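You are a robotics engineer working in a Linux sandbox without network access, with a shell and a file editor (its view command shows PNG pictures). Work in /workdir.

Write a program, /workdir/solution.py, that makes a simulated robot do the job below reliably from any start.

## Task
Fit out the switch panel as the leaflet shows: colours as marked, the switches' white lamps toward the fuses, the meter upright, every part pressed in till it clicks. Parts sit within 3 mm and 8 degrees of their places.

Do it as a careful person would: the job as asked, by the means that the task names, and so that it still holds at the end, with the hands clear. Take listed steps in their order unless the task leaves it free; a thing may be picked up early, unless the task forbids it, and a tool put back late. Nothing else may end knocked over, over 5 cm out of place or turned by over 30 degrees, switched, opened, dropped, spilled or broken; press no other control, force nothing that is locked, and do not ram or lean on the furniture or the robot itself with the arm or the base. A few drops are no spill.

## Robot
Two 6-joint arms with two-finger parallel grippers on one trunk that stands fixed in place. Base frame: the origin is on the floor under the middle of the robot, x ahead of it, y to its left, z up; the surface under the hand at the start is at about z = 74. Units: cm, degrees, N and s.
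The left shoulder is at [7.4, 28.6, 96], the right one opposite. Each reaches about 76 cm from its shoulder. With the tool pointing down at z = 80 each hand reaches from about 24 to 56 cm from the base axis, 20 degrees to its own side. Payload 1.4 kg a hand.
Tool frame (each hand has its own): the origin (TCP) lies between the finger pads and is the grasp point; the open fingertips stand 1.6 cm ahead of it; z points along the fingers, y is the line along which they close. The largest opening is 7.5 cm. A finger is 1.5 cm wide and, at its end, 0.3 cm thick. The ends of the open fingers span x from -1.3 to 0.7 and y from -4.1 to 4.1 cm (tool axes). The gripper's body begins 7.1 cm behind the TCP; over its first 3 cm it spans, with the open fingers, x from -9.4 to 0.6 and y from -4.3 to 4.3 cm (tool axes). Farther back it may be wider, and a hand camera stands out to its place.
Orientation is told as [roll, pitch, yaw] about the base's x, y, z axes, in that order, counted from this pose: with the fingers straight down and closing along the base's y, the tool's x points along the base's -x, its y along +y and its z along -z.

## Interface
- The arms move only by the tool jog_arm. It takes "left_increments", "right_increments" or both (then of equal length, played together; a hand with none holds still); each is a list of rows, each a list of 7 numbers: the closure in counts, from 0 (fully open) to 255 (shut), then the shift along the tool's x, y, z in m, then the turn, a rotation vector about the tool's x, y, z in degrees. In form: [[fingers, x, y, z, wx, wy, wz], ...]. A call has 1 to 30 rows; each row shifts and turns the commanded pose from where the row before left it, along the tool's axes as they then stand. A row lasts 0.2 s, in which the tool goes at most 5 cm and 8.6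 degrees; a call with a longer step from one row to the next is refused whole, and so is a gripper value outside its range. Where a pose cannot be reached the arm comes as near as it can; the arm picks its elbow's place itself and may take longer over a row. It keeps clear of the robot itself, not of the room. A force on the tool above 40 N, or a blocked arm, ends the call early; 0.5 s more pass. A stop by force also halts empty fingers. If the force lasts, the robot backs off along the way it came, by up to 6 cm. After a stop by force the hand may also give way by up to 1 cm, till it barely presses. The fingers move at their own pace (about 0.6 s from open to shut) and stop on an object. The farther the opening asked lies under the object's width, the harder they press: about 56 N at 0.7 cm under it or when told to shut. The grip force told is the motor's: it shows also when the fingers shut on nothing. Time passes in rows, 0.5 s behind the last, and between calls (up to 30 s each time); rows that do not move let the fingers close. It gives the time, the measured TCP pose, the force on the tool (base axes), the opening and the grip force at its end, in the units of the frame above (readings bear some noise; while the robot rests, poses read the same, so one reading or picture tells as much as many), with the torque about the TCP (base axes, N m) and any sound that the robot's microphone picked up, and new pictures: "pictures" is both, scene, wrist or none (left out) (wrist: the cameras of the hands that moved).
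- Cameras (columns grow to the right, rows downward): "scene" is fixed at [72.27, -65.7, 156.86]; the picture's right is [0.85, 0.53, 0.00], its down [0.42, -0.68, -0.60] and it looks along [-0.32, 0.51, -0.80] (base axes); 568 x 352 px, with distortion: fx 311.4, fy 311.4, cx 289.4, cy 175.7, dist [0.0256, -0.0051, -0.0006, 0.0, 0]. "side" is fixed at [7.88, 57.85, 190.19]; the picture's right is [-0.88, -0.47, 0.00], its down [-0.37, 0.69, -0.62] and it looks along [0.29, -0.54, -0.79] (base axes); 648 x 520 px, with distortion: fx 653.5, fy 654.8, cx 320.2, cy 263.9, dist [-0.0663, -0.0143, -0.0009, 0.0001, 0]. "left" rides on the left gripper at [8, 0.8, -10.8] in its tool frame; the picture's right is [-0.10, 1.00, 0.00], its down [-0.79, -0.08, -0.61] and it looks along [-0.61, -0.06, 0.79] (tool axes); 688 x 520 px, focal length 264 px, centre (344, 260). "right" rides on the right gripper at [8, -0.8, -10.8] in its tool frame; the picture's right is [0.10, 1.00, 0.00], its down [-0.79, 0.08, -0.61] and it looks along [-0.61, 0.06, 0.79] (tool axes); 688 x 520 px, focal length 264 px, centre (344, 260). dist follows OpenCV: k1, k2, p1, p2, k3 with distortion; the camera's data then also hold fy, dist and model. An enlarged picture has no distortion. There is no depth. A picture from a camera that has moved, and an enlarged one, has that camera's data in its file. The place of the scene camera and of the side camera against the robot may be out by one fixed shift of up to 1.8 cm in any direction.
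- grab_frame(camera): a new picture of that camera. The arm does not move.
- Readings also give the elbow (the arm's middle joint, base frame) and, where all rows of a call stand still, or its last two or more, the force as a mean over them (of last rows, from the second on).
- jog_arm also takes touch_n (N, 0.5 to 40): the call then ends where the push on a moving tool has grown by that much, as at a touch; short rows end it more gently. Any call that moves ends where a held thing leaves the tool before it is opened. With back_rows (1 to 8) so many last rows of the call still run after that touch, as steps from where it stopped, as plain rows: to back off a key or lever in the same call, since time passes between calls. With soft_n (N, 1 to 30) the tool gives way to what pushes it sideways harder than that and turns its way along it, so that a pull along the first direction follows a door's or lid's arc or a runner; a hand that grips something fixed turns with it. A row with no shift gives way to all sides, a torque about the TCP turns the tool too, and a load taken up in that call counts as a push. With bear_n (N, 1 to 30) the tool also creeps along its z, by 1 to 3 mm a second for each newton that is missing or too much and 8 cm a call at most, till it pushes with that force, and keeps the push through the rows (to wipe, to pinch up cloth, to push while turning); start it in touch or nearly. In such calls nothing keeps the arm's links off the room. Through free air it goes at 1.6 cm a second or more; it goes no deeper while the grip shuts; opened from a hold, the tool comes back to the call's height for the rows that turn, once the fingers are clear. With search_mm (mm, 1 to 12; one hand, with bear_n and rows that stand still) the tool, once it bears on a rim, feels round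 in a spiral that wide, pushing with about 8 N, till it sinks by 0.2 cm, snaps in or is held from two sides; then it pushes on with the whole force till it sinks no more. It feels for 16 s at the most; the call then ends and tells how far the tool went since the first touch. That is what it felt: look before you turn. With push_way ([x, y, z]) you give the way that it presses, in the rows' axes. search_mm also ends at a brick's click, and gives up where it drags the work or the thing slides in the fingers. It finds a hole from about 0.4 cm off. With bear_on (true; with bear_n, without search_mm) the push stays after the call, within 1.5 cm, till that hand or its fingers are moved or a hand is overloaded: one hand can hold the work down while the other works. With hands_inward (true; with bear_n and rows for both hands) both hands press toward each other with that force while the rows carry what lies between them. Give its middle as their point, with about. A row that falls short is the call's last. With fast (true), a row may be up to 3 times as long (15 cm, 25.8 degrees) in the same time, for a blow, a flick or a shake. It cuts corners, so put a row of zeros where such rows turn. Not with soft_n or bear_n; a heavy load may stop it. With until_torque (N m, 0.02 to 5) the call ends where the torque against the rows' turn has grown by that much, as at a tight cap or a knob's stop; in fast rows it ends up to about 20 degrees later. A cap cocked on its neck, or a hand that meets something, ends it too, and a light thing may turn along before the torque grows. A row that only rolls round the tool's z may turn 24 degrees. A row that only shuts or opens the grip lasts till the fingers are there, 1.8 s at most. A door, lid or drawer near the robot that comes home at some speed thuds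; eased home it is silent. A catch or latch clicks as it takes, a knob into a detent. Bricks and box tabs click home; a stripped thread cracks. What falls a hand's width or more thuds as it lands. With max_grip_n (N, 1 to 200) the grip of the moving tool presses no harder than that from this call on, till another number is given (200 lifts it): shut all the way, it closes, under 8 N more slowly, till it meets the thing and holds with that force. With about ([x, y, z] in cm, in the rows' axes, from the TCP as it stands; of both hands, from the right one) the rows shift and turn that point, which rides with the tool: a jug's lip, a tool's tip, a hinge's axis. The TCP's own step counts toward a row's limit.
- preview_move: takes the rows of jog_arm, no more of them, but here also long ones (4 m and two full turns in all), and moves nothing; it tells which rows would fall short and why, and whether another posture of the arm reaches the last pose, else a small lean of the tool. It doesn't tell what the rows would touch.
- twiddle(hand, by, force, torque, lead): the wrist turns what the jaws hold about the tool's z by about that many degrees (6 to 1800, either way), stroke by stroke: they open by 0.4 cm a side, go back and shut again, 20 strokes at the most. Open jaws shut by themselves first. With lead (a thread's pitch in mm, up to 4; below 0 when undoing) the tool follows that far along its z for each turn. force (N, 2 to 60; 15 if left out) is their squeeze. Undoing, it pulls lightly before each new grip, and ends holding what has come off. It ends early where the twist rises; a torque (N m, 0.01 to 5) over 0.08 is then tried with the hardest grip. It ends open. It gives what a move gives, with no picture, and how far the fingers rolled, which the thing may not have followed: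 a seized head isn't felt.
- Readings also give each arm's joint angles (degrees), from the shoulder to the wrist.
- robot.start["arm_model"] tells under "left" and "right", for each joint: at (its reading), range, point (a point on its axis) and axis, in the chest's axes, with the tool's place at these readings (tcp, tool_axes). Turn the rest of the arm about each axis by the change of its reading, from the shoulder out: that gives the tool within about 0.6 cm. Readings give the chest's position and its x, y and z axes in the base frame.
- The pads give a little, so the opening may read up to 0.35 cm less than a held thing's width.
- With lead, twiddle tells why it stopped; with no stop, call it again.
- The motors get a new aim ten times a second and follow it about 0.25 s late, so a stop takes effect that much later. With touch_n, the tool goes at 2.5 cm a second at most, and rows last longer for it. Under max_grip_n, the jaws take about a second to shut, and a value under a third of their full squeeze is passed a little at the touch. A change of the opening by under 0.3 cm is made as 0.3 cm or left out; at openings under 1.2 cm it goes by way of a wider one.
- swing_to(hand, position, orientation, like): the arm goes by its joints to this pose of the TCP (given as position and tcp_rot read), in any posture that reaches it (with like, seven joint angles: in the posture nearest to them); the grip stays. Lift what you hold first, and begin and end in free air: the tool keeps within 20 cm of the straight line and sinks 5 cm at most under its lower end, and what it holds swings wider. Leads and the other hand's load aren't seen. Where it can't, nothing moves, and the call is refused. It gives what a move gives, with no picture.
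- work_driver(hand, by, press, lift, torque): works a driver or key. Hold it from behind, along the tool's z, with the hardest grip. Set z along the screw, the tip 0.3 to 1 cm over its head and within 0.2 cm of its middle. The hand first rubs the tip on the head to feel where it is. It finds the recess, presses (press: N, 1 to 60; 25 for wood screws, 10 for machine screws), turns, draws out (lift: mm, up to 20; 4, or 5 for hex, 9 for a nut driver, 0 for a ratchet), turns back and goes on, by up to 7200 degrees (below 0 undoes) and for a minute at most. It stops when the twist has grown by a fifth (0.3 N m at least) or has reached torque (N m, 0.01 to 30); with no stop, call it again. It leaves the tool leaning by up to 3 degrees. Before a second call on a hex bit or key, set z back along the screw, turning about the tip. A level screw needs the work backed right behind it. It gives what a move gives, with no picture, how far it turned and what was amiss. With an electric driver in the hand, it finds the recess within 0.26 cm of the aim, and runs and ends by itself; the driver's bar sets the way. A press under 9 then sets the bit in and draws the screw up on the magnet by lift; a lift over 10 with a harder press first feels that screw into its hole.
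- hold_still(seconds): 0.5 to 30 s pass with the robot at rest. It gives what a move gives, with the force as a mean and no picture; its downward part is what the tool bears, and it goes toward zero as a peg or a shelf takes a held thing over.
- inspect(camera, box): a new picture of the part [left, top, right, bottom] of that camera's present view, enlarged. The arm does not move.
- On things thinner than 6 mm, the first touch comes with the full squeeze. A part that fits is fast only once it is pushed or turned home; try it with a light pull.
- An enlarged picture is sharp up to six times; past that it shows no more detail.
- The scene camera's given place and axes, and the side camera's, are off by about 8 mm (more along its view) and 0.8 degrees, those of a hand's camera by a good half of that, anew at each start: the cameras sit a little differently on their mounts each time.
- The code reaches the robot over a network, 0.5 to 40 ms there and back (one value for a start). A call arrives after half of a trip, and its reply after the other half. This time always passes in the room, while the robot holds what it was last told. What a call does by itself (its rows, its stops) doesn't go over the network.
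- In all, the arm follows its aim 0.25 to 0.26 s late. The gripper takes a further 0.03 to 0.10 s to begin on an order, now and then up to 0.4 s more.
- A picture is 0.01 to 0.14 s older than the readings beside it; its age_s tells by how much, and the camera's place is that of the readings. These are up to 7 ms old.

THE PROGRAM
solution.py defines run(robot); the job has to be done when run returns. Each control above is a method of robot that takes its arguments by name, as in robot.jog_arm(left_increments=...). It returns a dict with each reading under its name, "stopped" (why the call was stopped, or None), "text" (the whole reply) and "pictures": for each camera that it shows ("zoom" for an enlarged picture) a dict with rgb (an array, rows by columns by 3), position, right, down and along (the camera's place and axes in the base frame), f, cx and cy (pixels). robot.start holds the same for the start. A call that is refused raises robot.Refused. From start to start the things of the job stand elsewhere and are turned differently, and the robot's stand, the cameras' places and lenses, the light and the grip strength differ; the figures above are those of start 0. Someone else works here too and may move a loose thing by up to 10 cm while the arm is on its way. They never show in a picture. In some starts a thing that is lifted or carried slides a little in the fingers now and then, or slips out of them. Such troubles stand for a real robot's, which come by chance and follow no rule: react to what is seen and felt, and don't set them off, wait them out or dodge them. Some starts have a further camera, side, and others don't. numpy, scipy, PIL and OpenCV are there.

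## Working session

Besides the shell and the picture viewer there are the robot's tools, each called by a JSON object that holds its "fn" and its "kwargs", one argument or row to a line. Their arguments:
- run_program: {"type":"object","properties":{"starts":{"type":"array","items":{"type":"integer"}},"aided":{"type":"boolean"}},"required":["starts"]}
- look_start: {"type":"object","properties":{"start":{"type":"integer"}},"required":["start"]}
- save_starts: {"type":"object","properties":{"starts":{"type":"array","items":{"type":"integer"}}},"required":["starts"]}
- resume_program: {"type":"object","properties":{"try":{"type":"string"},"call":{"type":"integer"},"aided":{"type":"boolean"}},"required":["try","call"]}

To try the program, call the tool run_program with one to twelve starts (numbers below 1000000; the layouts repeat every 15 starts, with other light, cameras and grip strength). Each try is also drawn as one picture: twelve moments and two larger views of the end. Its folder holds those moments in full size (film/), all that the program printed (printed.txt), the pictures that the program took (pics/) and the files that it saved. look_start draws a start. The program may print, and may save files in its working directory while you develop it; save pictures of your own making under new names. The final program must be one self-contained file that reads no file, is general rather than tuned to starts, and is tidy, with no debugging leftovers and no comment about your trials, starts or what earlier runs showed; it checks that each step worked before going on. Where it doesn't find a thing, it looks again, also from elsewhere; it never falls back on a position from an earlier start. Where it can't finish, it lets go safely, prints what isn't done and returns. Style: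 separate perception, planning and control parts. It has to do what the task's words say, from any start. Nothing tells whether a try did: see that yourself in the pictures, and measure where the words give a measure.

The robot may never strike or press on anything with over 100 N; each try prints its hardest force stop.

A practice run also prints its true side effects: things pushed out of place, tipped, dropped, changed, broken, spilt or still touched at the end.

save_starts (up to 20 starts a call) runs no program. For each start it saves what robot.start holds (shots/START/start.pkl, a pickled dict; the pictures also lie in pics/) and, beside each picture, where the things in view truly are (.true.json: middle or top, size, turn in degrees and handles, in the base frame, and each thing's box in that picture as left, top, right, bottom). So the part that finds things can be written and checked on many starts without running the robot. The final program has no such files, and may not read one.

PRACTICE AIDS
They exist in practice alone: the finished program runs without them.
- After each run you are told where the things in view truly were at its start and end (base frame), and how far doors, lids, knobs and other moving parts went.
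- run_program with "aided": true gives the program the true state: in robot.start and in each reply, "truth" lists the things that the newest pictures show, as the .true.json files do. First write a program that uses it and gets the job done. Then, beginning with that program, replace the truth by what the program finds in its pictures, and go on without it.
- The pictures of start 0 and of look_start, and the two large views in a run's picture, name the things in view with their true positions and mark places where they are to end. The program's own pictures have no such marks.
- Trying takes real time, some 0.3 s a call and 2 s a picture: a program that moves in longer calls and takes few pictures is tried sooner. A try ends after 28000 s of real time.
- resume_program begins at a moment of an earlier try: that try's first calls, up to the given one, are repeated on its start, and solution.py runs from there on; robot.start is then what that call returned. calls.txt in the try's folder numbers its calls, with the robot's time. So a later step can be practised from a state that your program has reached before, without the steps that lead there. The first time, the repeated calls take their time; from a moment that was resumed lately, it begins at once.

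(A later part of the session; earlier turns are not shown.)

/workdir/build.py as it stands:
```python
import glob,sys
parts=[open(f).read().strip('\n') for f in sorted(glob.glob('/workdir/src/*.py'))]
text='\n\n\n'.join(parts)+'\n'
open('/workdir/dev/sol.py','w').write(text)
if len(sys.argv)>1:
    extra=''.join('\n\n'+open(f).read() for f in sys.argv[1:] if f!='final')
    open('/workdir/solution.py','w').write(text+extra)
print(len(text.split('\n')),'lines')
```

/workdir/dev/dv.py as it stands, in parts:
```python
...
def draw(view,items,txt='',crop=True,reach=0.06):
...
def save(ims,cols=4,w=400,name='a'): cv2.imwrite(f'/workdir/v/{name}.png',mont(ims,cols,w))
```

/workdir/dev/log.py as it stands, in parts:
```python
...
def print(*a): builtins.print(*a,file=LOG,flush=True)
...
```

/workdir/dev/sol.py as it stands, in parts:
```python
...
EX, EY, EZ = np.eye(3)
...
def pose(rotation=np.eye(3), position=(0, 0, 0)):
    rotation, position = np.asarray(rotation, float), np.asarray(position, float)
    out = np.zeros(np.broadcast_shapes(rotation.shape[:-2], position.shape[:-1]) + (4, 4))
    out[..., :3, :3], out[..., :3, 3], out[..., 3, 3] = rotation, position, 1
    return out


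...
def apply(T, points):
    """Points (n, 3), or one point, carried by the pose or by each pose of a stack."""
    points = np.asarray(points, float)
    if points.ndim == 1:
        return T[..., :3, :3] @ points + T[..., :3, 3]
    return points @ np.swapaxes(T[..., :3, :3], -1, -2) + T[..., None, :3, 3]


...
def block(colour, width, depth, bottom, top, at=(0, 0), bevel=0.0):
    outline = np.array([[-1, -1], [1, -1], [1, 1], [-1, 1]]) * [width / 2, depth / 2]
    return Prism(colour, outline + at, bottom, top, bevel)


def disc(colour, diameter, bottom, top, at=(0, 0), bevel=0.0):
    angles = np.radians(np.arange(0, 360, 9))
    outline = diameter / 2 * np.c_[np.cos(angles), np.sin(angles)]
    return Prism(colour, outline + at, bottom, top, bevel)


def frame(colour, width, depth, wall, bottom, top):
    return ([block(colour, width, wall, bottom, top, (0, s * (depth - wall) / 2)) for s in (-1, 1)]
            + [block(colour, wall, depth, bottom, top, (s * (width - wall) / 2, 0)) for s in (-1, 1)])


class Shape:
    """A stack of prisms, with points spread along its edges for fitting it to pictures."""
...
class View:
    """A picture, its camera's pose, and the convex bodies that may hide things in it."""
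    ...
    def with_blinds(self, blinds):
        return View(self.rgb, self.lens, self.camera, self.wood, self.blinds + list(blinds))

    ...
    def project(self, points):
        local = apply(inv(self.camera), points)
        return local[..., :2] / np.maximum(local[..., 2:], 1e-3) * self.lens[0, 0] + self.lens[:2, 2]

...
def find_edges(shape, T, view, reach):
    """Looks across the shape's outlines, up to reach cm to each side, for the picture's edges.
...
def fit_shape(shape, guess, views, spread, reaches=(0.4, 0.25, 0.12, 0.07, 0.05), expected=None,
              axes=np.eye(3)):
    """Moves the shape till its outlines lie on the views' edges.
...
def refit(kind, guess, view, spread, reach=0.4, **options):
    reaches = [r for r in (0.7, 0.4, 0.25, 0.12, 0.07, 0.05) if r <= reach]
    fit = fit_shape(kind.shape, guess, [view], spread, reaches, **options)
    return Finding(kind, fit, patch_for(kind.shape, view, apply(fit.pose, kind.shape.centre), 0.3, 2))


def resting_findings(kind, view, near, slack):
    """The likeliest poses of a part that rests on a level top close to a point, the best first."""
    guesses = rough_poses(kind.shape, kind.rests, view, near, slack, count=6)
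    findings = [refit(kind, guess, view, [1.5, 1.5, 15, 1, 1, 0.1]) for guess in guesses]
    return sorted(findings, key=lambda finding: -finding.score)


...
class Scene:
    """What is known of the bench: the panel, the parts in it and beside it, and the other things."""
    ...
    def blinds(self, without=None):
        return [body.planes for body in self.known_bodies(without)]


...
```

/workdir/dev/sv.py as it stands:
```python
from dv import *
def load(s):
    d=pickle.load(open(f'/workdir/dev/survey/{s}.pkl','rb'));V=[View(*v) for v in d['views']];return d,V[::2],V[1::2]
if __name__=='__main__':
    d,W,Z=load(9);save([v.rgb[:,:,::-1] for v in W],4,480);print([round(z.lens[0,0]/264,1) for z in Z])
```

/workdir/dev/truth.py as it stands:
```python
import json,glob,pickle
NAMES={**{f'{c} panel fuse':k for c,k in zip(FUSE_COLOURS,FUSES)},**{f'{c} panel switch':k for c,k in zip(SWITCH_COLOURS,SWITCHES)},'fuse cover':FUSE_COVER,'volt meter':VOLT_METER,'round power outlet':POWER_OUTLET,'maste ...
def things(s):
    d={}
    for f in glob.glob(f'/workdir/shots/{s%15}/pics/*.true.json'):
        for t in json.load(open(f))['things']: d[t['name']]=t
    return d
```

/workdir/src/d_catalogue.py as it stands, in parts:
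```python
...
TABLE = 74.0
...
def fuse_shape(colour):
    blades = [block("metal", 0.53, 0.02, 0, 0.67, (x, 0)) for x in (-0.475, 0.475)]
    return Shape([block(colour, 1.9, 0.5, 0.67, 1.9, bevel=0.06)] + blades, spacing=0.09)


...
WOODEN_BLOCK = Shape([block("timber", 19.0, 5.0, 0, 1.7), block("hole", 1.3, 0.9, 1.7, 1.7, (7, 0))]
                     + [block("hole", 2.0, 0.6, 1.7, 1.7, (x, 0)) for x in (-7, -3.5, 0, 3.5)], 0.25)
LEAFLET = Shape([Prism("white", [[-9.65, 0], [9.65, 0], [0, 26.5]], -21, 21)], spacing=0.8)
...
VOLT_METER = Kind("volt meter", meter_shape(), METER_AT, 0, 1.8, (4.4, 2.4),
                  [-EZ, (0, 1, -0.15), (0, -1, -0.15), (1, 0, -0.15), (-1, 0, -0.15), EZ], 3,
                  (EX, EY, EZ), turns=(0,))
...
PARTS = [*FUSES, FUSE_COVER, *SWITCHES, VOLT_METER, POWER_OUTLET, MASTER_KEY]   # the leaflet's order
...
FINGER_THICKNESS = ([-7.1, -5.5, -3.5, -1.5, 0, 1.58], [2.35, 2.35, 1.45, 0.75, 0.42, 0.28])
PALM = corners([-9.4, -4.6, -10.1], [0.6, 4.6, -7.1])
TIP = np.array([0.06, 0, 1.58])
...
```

View /workdir/v/a.png

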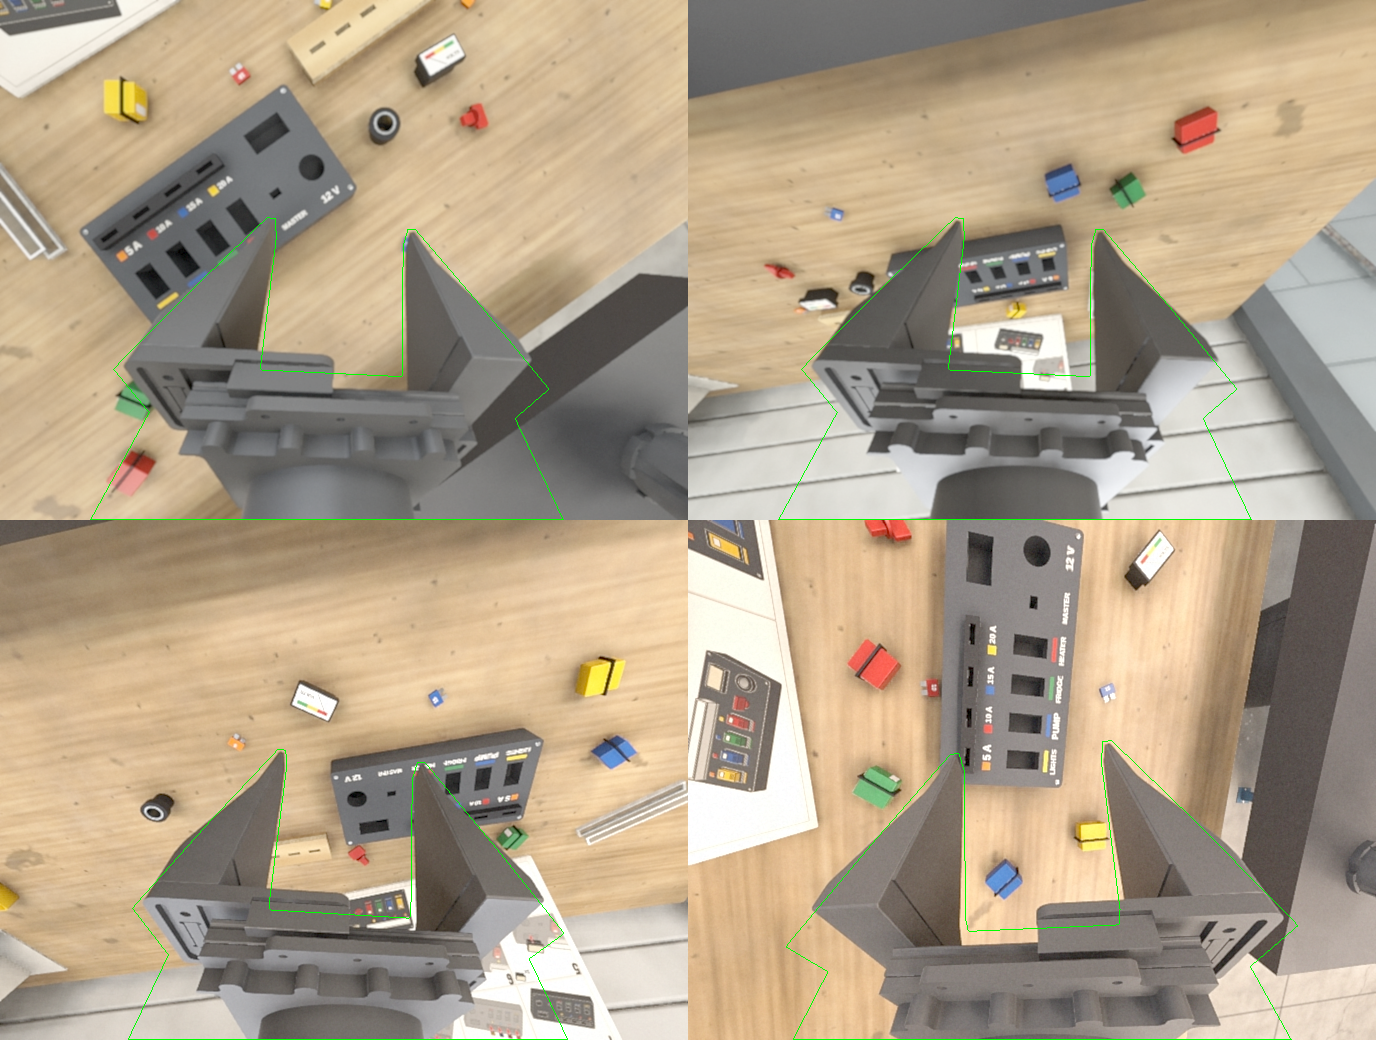

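```bash
cd /workdir; sed -i 's/PALM = corners(\[-9.4, -4.6, -10.1\], \[0.6, 4.6, -7.1\])/PALM = corners([-9.4, -4.6, -10.1], [0.6, 4.6, -5.6])/' src/d_catalogue.py; python3 build.py; cd dev; cat > q8.py <<'E'
from sv import *
exec(open('truth.py').read())
ims=[];C=[]
for s in (0,3,4,5,7,9,11,12):
    d=pickle.load(open(f'survey/{s}.pkl','rb'));z=pickle.load(open(f'zooms/{s}.pkl','rb'));P=d['panel'];t=things(s);off=P[:2,3]-t['switch panel']['centre'][:2]
    sc=Scene();sc.panel=P;sc.others={LEAFLET:z['others'][0],WOODEN_BLOCK:z['others'][1]}
    for w,Z in z['out']:
        for c,p,v in Z:
            ds={n:np.linalg.norm(p[:2]-off-t[n]['centre'][:2])-(5 if 'cover' in n else 0) for n in NAMES if n in t};n=min(ds,key=ds.get);k=NAMES[n]
            if ds[n]>3 or k.colour!=c and not(k is VOLT_METER and c=='white'): continue
            C.append((s,k.name,p,v,sc.blinds(),np.r_[t[n]['centre'][:2]+off,t[n]['centre'][2]],t[n]['yaw']))
pickle.dump(C,open('cases.pkl','wb'));print(len(C))
E
python3 q8.py; cat > q9.py <<'E'
from sv import *
C=pickle.load(open('cases.pkl','rb'));K={k.name:k for k in PARTS};ims=[];R=[]
for s,n,p,v,bl,c,yaw in C:
    if sys.argv[1] not in n or n=='fuse cover' and sys.argv[1]=='fuse': continue
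    v=View(*v).with_blinds(bl);k=K[n];f=resting_findings(k,v,p*[1,1,0]+TABLE*EZ,2+.3*k.shape.radius)[0]
    g=refit(k,f.pose,v,[1.5,1.5,15,1,1,1],.25);R.append((f.fit.share,g.fit.share,g.pose[2,3]-f.pose[2,3],f.support,f.in_sight))
    ims.append((f.fit.share,draw(v,[(k.shape,f.pose)],f'{s} {f.support:.2f} {f.fit.share:.2f} {f.in_sight:.1f} | {g.fit.share:.2f} dz{R[-1][2]:.2f}') if f.fit.count and f.in_sight>.6 else None))
R=np.array(R);print(len(R),np.percentile(R,[0,10,25,50,75,100],axis=0))
save([i for _,i in sorted([x for x in ims if x[1] is not None],key=lambda x:x[0])[:12]],4,380)
E
python3 q9.py fuse
```

```text
1834 lines
225
64 [[ 0.65  0.7  -1.27  0.04  0.33]
 [ 0.78  0.81 -0.58  0.44  1.  ]
 [ 0.86  0.87 -0.41  0.52  1.  ]
 [ 0.94  0.94 -0.28  0.58  1.  ]
 [ 0.99  0.98 -0.2   0.64  1.  ]
 [ 1.    1.   -0.01  0.69  1.  ]]
```

View /workdir/v/a.png

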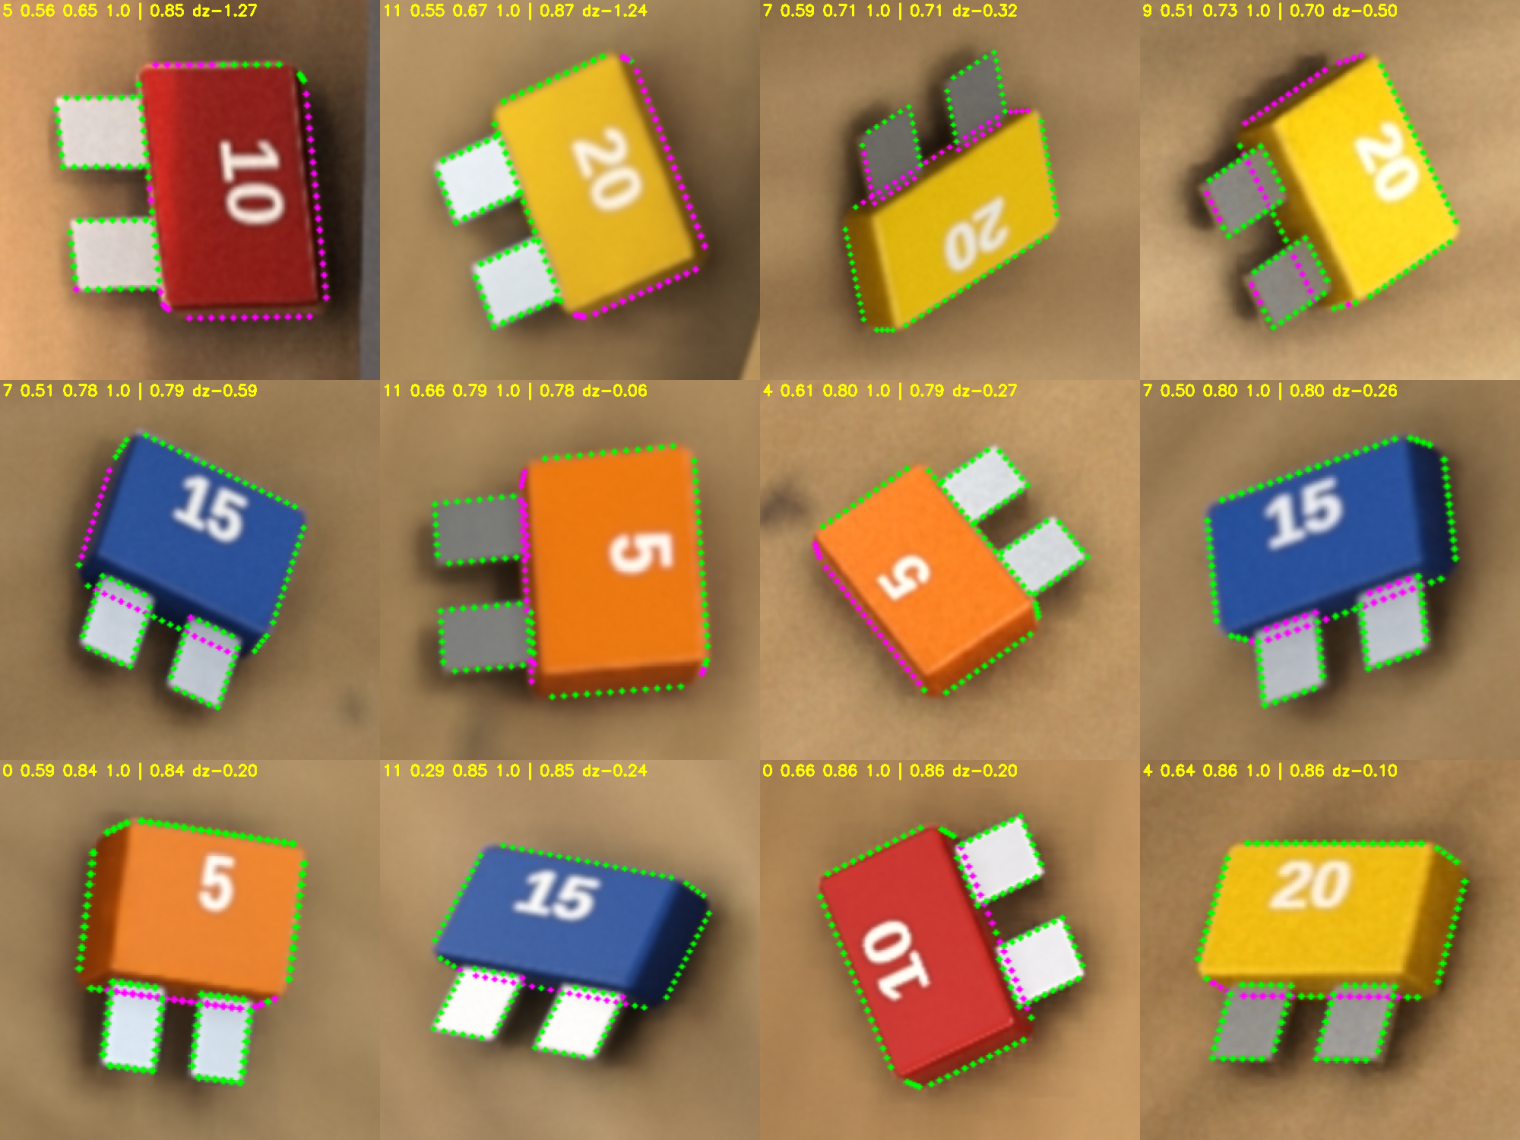

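```bash
cd /workdir; sed -i 's/block("metal", 0.53, 0.02, 0, 0.67, (x, 0))/block("metal", 0.53, 0.05, 0, 0.68, (x, 0))/; s/block(colour, 1.9, 0.5, 0.67, 1.9, bevel=0.06)/block(colour, 1.88, 0.49, 0.68, 1.89, bevel=0.06)/' src/d_catalogue.py; python3 build.py; cd dev; python3 q9.py fuse; python3 q9.py switch; python3 q9.py meter; python3 q9.py outlet; python3 q9.py key; cp ../v/a.png ../v/b.png; python3 q9.py cover; cd ..; python3 -c "
import cv2,numpy as np
a,b=cv2.imread('v/a.png'),cv2.imread('v/b.png');cv2.imwrite('v/a.png',np.r_[a[:760],b[:380]])"
```

```text
1834 lines
64 [[ 0.69  0.69 -1.04  0.05  0.33]
 [ 0.84  0.86 -0.34  0.47  1.  ]
 [ 0.92  0.91 -0.24  0.55  1.  ]
 [ 0.96  0.96 -0.04  0.61  1.  ]
 [ 0.99  0.99  0.12  0.66  1.  ]
 [ 1.    1.    0.32  0.72  1.  ]]
65 [[ 0.47  0.48 -1.6  -0.23  0.15]
 [ 0.68  0.71 -0.41  0.48  0.61]
 [ 0.82  0.84 -0.29  0.58  0.99]
 [ 0.89  0.89 -0.2   0.65  1.  ]
 [ 0.96  0.96 -0.13  0.69  1.  ]
 [ 1.    1.    0.05  0.81  1.  ]]
35 [[ 0.36  0.36 -0.24  0.48  0.22]
 [ 0.9   0.9  -0.18  0.6   0.7 ]
 [ 0.93  0.94 -0.15  0.63  1.  ]
 [ 0.98  0.99 -0.07  0.67  1.  ]
 [ 1.    1.   -0.04  0.7   1.  ]
 [ 1.    1.    0.12  0.81  1.  ]]
16 [[ 0.92  0.95 -0.28  0.71  0.35]
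 [ 0.95  0.96 -0.24  0.72  1.  ]
 [ 0.97  0.98 -0.19  0.75  1.  ]
 [ 1.    1.   -0.15  0.8   1.  ]
 [ 1.    1.   -0.12  0.82  1.  ]
 [ 1.    1.   -0.05  0.84  1.  ]]
16 [[ 0.49  0.49 -0.76  0.58  0.74]
 [ 0.64  0.67 -0.7   0.63  0.87]
 [ 0.82  0.83 -0.49  0.66  0.95]
 [ 0.88  0.91 -0.28  0.69  1.  ]
 [ 0.97  0.98 -0.15  0.71  1.  ]
 [ 1.    1.    0.1   0.82  1.  ]]
29 [[ 0.    0.   -0.55  0.    0.  ]
 [ 0.38  0.36 -0.28  0.03  0.18]
 [ 0.67  0.67 -0.07  0.24  0.67]
 [ 0.85  0.82  0.    0.4   0.86]
 [ 0.88  0.88  0.04  0.54  1.  ]
 [ 0.96  0.96  0.47  0.74  1.  ]]
```

View /workdir/v/a.png

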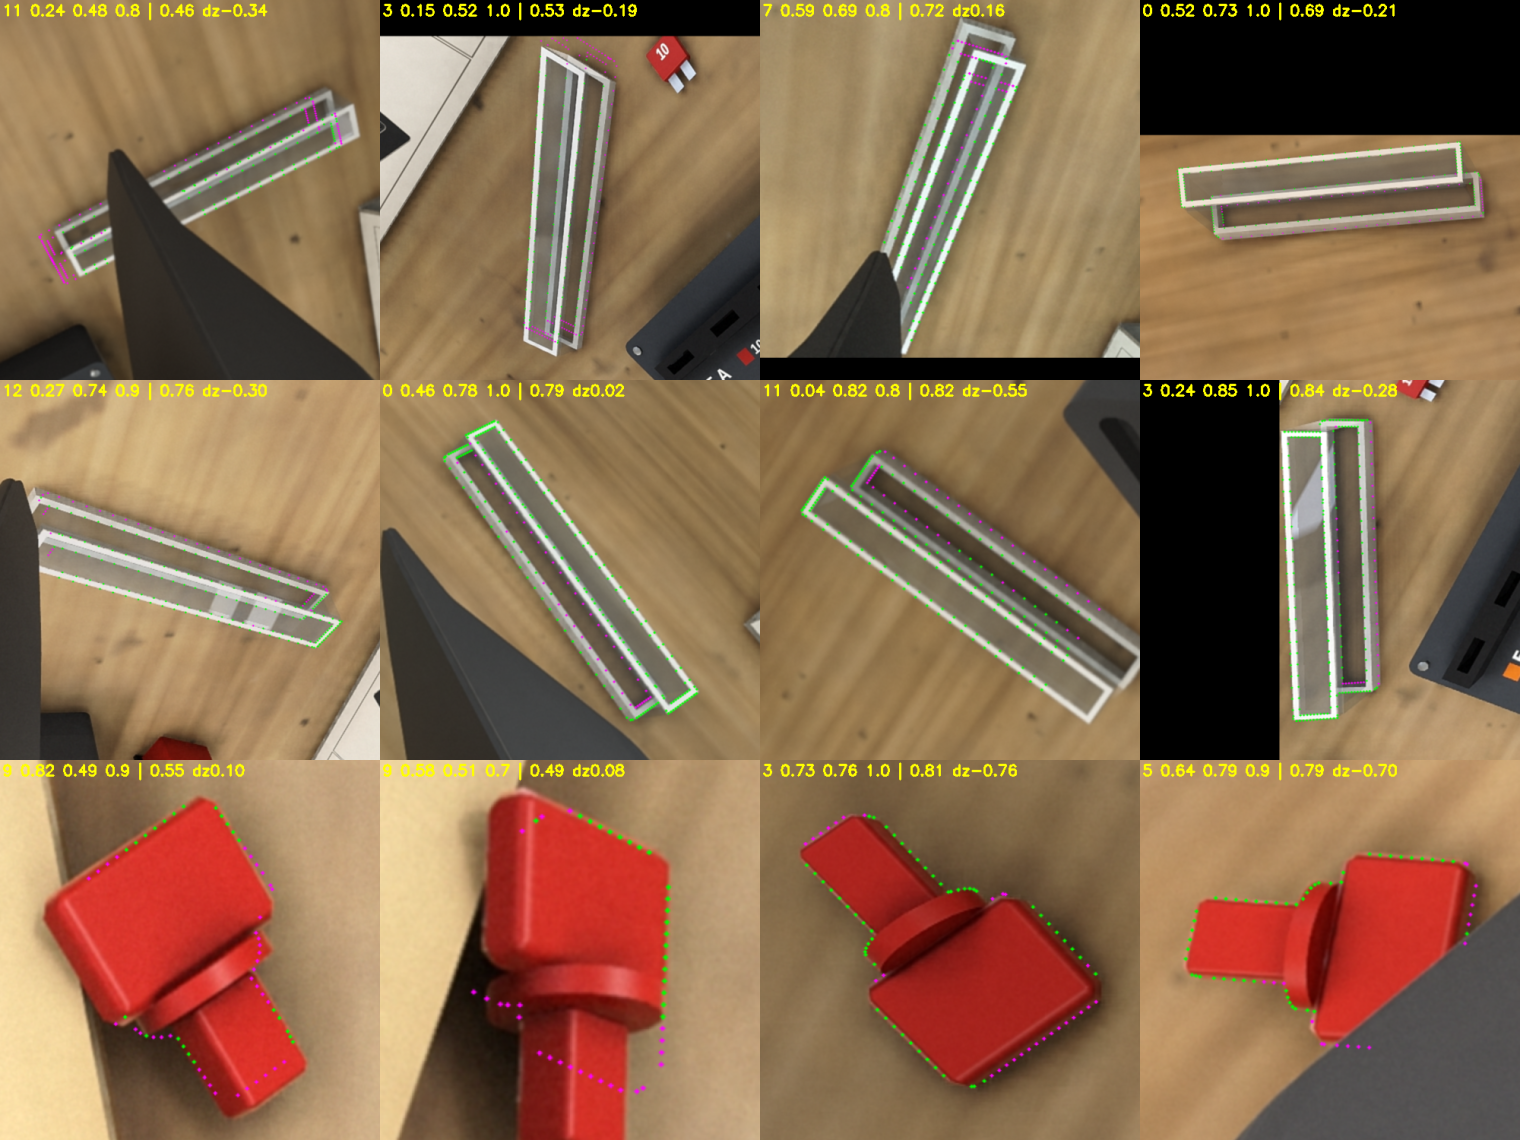

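```bash
cd /workdir/dev; cat > q10.py <<'E'
from sv import *
C=pickle.load(open('cases.pkl','rb'));K={k.name:k for k in PARTS}
M={'fuse':(lambda c,p:Shape([block(c,p[0],p[1],p[2],p[3],bevel=p[4])]+[block("metal",p[5],.05,p[7],p[2],(x,0)) for x in(-p[6],p[6])],.09),[1.88,.49,.68,1.89,.06,.53,.475,0]),
'switch':(lambda c,p:Shape([block(c,p[0],p[1],p[13],2.0,bevel=p[2]),block("black",p[3],p[4],p[5],p[6],bevel=.1),block(c,p[7],p[8],2.3,p[9],bevel=p[10]),block("white",p[11],.83,p[9]+.01,p[9]+.01,(0,p[12]))]),[2,3.6,.11,2.4,4.2,1.98,2.31,1.96,3.4,3.5,.2,1.17,.955,0]),
'key':(lambda c,p:Shape([block("red",p[0],p[1],p[5],p[2],bevel=p[3]),disc("red",p[4],p[6],p[5]),block("red",p[7],p[8],0,p[6],bevel=p[9])]),[3,.66,3.8,.17,2,1.9,1.6,1.19,.79,.08]),
'cover':(lambda c,p:Shape(frame("white",p[0],p[1],p[2],0,p[3])+frame("white",p[4],p[5],p[6],p[7]-p[8],p[7])),[16.08,2.12,.29,.38,16,2.03,.28,2.38,.03])}
name=sys.argv[1];mk,p=M[name];p=np.array(p,float);D=[]
for s,n,pt,v,bl,c,yaw in C:
    if not n.endswith(name): continue
    v=View(*v).with_blinds(bl);k=K[n];f=resting_findings(k,v,pt*[1,1,0]+TABLE*EZ,2+.3*k.shape.radius)[0]
    if f.fit.share>.72 and f.in_sight>.8 and len(D)<26: D.append([k.colour,v,f.pose,f.pose])
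def cost(p,keep=False):
    S={c:mk(c,p) for c in {d[0] for d in D}};out=[]
    for d in D:
        c,v,T,T0=d;f=fit_shape(S[c],T,[v],[2,2,15,1,1,.1],(.07,.05),expected=T0)
        if keep: d[2]=f.pose
        pts,n,px,sc,fd=find_edges(S[c],f.pose,v,.06);m=((px-v.project(apply(f.pose,pts)))*n).sum(1);m-=np.clip(np.median(m[fd]),-.5,.5)
        out.append(np.where(fd,np.log(1+np.minimum(m*m,9)),np.log(10)).mean())
    return np.mean(out)
best=cost(p,True);print(len(D),best)
for step in(.025,.015,.01):
    for i in range(len(p)):
        for sg in(1,-1):
            moved=False
            while True:
                q=p.copy();q[i]+=sg*step;c=cost(q)
                if c<best-.002: p,best,moved=q,c,True
                else: break
            if moved: break
    best=cost(p,True);print(name,round(best,3),p.round(3).tolist(),flush=True)
E
(for n in fuse switch; do python3 q10.py $n; done >/tmp/a.txt & for n in key cover; do python3 q10.py $n; done > /tmp/b.txt; wait); cat /tmp/a.txt /tmp/b.txt
```

```text
26 0.2624367414642374
fuse 0.228 [1.88, 0.515, 0.655, 1.89, 0.06, 0.53, 0.475, -0.025]
fuse 0.223 [1.88, 0.515, 0.655, 1.89, 0.06, 0.53, 0.475, -0.01]
fuse 0.218 [1.88, 0.515, 0.665, 1.89, 0.06, 0.53, 0.465, -0.01]
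26 0.42523410283590574
switch 0.406 [2.0, 3.575, 0.11, 2.4, 4.2, 1.98, 2.31, 1.96, 3.375, 3.5, 0.2, 1.17, 0.93, 0.0]
switch 0.396 [2.0, 3.575, 0.11, 2.415, 4.185, 1.98, 2.31, 1.96, 3.36, 3.5, 0.2, 1.17, 0.93, 0.0]
switch 0.394 [2.0, 3.575, 0.11, 2.415, 4.185, 1.98, 2.31, 1.95, 3.36, 3.5, 0.2, 1.17, 0.93, 0.0]
14 0.3596696153028667
key 0.283 [2.95, 0.66, 3.8, 0.17, 2.0, 1.925, 1.6, 1.165, 0.765, 0.08]
key 0.271 [2.95, 0.66, 3.8, 0.17, 2.0, 1.925, 1.6, 1.18, 0.765, 0.08]
key 0.256 [2.95, 0.66, 3.79, 0.17, 2.0, 1.925, 1.6, 1.17, 0.765, 0.08]
15 0.39859362550123023
cover 0.354 [16.08, 2.12, 0.29, 0.455, 16.0, 2.055, 0.28, 2.38, 0.03]
cover 0.35 [16.08, 2.135, 0.29, 0.455, 16.0, 2.055, 0.28, 2.38, 0.03]
cover 0.349 [16.08, 2.135, 0.29, 0.455, 16.0, 2.055, 0.28, 2.38, 0.03]
```

```bash
cd /workdir; cat dev/x6.py | head -70; grep -n "tilt\|def " dev/x7.py | head -20
```

```text
def run(robot):
    arms,panel=quick(robot,0);a=arms['right'];c=a.chain;S=meter_shape();AT=METER_AT
    T=tool_at([36.2,-38.8,82],-20,15);a.move([c.joints_for(shift(8*EZ)@T),c.joints_for(T)],settle=True)
    P=locate(a,S,[np.eye(4)],np.array([36.2,-38.8,74]));print(heading(P[:3,0]))
    # grasp along the long sides (closing along part x)
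    best=None
    for s in(1,-1):
      for tilt in(-15,15):
        Tl=P@pose(rot(s*90*EZ)@rot(-tilt*EY)@TOOL_DOWN);Tl=shift(P[:3,3]+1.9*EZ-apply(Tl,[0,0,1.5]))@Tl
        G=inv(Tl)@P;hole=panel@shift([*AT,0]);m=min(joint_margin(c.joints_for(Tl)),joint_margin(c.joints_for(hole@inv(G))));print(s,tilt,m)
        if best is None or m>best[0]: best=(m,Tl)
    if best[0]<3:
     for s in(0,180):
      for tilt in(-10,0,10):
        Tl=P@pose(rot(s*EZ)@rot(-tilt*EY)@TOOL_DOWN);Tl=shift(P[:3,3]+1.9*EZ-apply(Tl,[0,0,1.5]))@Tl
        G=inv(Tl)@P;hole=panel@shift([*AT,0]);m=min(joint_margin(c.joints_for(Tl)),joint_margin(c.joints_for(hole@inv(G))));print(s,tilt,m)
        if m>best[0]: best=(m,Tl)
    T=best[1];a.move([c.joints_for(shift(6*EZ)@T)]);a.move([c.joints_for(T)],settle=True,step=1)
    a.set_opening(0,rows=3);print('open',a.opening)
    G=inv(a.tool)@P;a.move([c.joints_for(shift(10*EZ)@T)],settle=True,step=1.5);G=inhand(a,S,G)
    a.move([c.joints_for(shift(6*EZ)@hole@inv(G)),c.joints_for(shift(.8*EZ)@hole@inv(G))],settle=True,step=2)
    panel=seepanel(a,panel);G=inhand(a,S,G);hole=panel@shift([*AT,0]);print('q',a.q)
    rel=lambda F=(0,0,0):twist_of(inv(hole)@loaded(a,G,F))
    Z=[0,0,0];up=lambda h:a.move([c.joints_for(shift(h*EZ)@hole@inv(G))],settle=True,step=1)
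    offs=([0,0],[.15,.15],[-.15,-.15],[.15,-.15],[-.15,.15])
    def again():
        nonlocal panel,hole,G
        up(.8);panel=seepanel(a,panel);hole=panel@shift([*AT,0])
    for (tilt,amp,fl,fd) in((4,.5,.7,2),(4,.35,1,2),(4,.5,0,2),(2.5,.5,.7,2)):
      print('=====',tilt,amp,fl,fd)
      for off in offs:
        u=np.array([1,-1,0.]);tl=np.cross(EZ,u)*tilt;corner=u*[2.2,1.2,0];R=about(corner,pose(rot(tl)))
        H=hole@shift([*off,0]);H0=H@shift(-.25*u)@R;H1=H@shift(.15*u-.25*EZ)@R
        q0=aim_for(a,shift(.2*EZ)@H0,G,Z);a.move([q0+SAG],settle=True);F=np.array([0,0,-fd]);F1=F+panel[:3,:3]@u*fl
        q1=aim_for(a,shift(-.15*EZ)@H0,G,F*.5);q2=aim_for(a,H1,G,F1);a.play(seq((q0,q1,8,amp,amp),(q1,q2,12,amp,amp),(q2,q2,8,amp,0)));r1=rel(F1)
        now=loaded(a,G,F1)@inv(R);now=pose(hole[:3,:3],now[:3,3])@shift(.03*u-.3*EZ)
        F=np.array([0,0,-2.5]);q3=aim_for(a,now,G,F);a.play(seq((q2,q3,10,amp,amp),(q3,q3,6,amp,0)));print('B',off,r1,rel(F),extra(a))
        again()
    for k in range(8):
        H=hole;q0=aim_for(a,shift(.3*EZ)@H,G,Z);a.move([q0+SAG],settle=True);F=[0,0,-3];amp=.4
        q1=aim_for(a,H,G,F);a.play(seq((q0,q0,1,amp,amp),(q0,q1,10,amp,amp),(q1,q1,8,amp,amp),(q1,q1,8,amp,0)));print('A',rel(F))
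        if rel(F)[5]<-.5: break
        again()
    hole=pose(hole[:3,:3],[*loaded(a,G,F)[:2,3],hole[2,3]])
    for f in(5,10,15,18,20,22,24,26,28,30,33):
        F=[0,0,-f];q=aim_for(a,shift(max(rel(F)[5]-.1,-1.8)*EZ)@hole,G,F);a.play(seq((a.aim,q,4,0,0),(q,q,3,0,0)));print(f,rel(F),wrench(a)[3:],[l for l in a.reply['text'].split('\n') if not l.startswith(('left_','chest','right_j','right_el','right_pos','right_tcp'))],[k for k in a.reply if not k.startswith(('left','right'))])
    a.play(seq((a.aim,aim_for(a,shift(-1.8*EZ)@hole,G,Z),5,0,0)));inhand(a,S,G);a.set_opening(a.opening+1.5,rows=3);a.move([c.joints_for(shift(8*EZ)@a.tool)],settle=True)
    p2=seepanel(a,panel);g=p2@shift([*AT,-1.8]);v=a.look_at(apply(g,S.vertices));f=fit_shape(S,g,[v],[1,1,1,.03,.03,.5]);print('seated',twist_of(inv(g)@f.pose),f.share)
1:def tip_low(R):
3:def drag(a,S,rest,near,top,lean,roll,f,L=6):
18:def run(robot):
```

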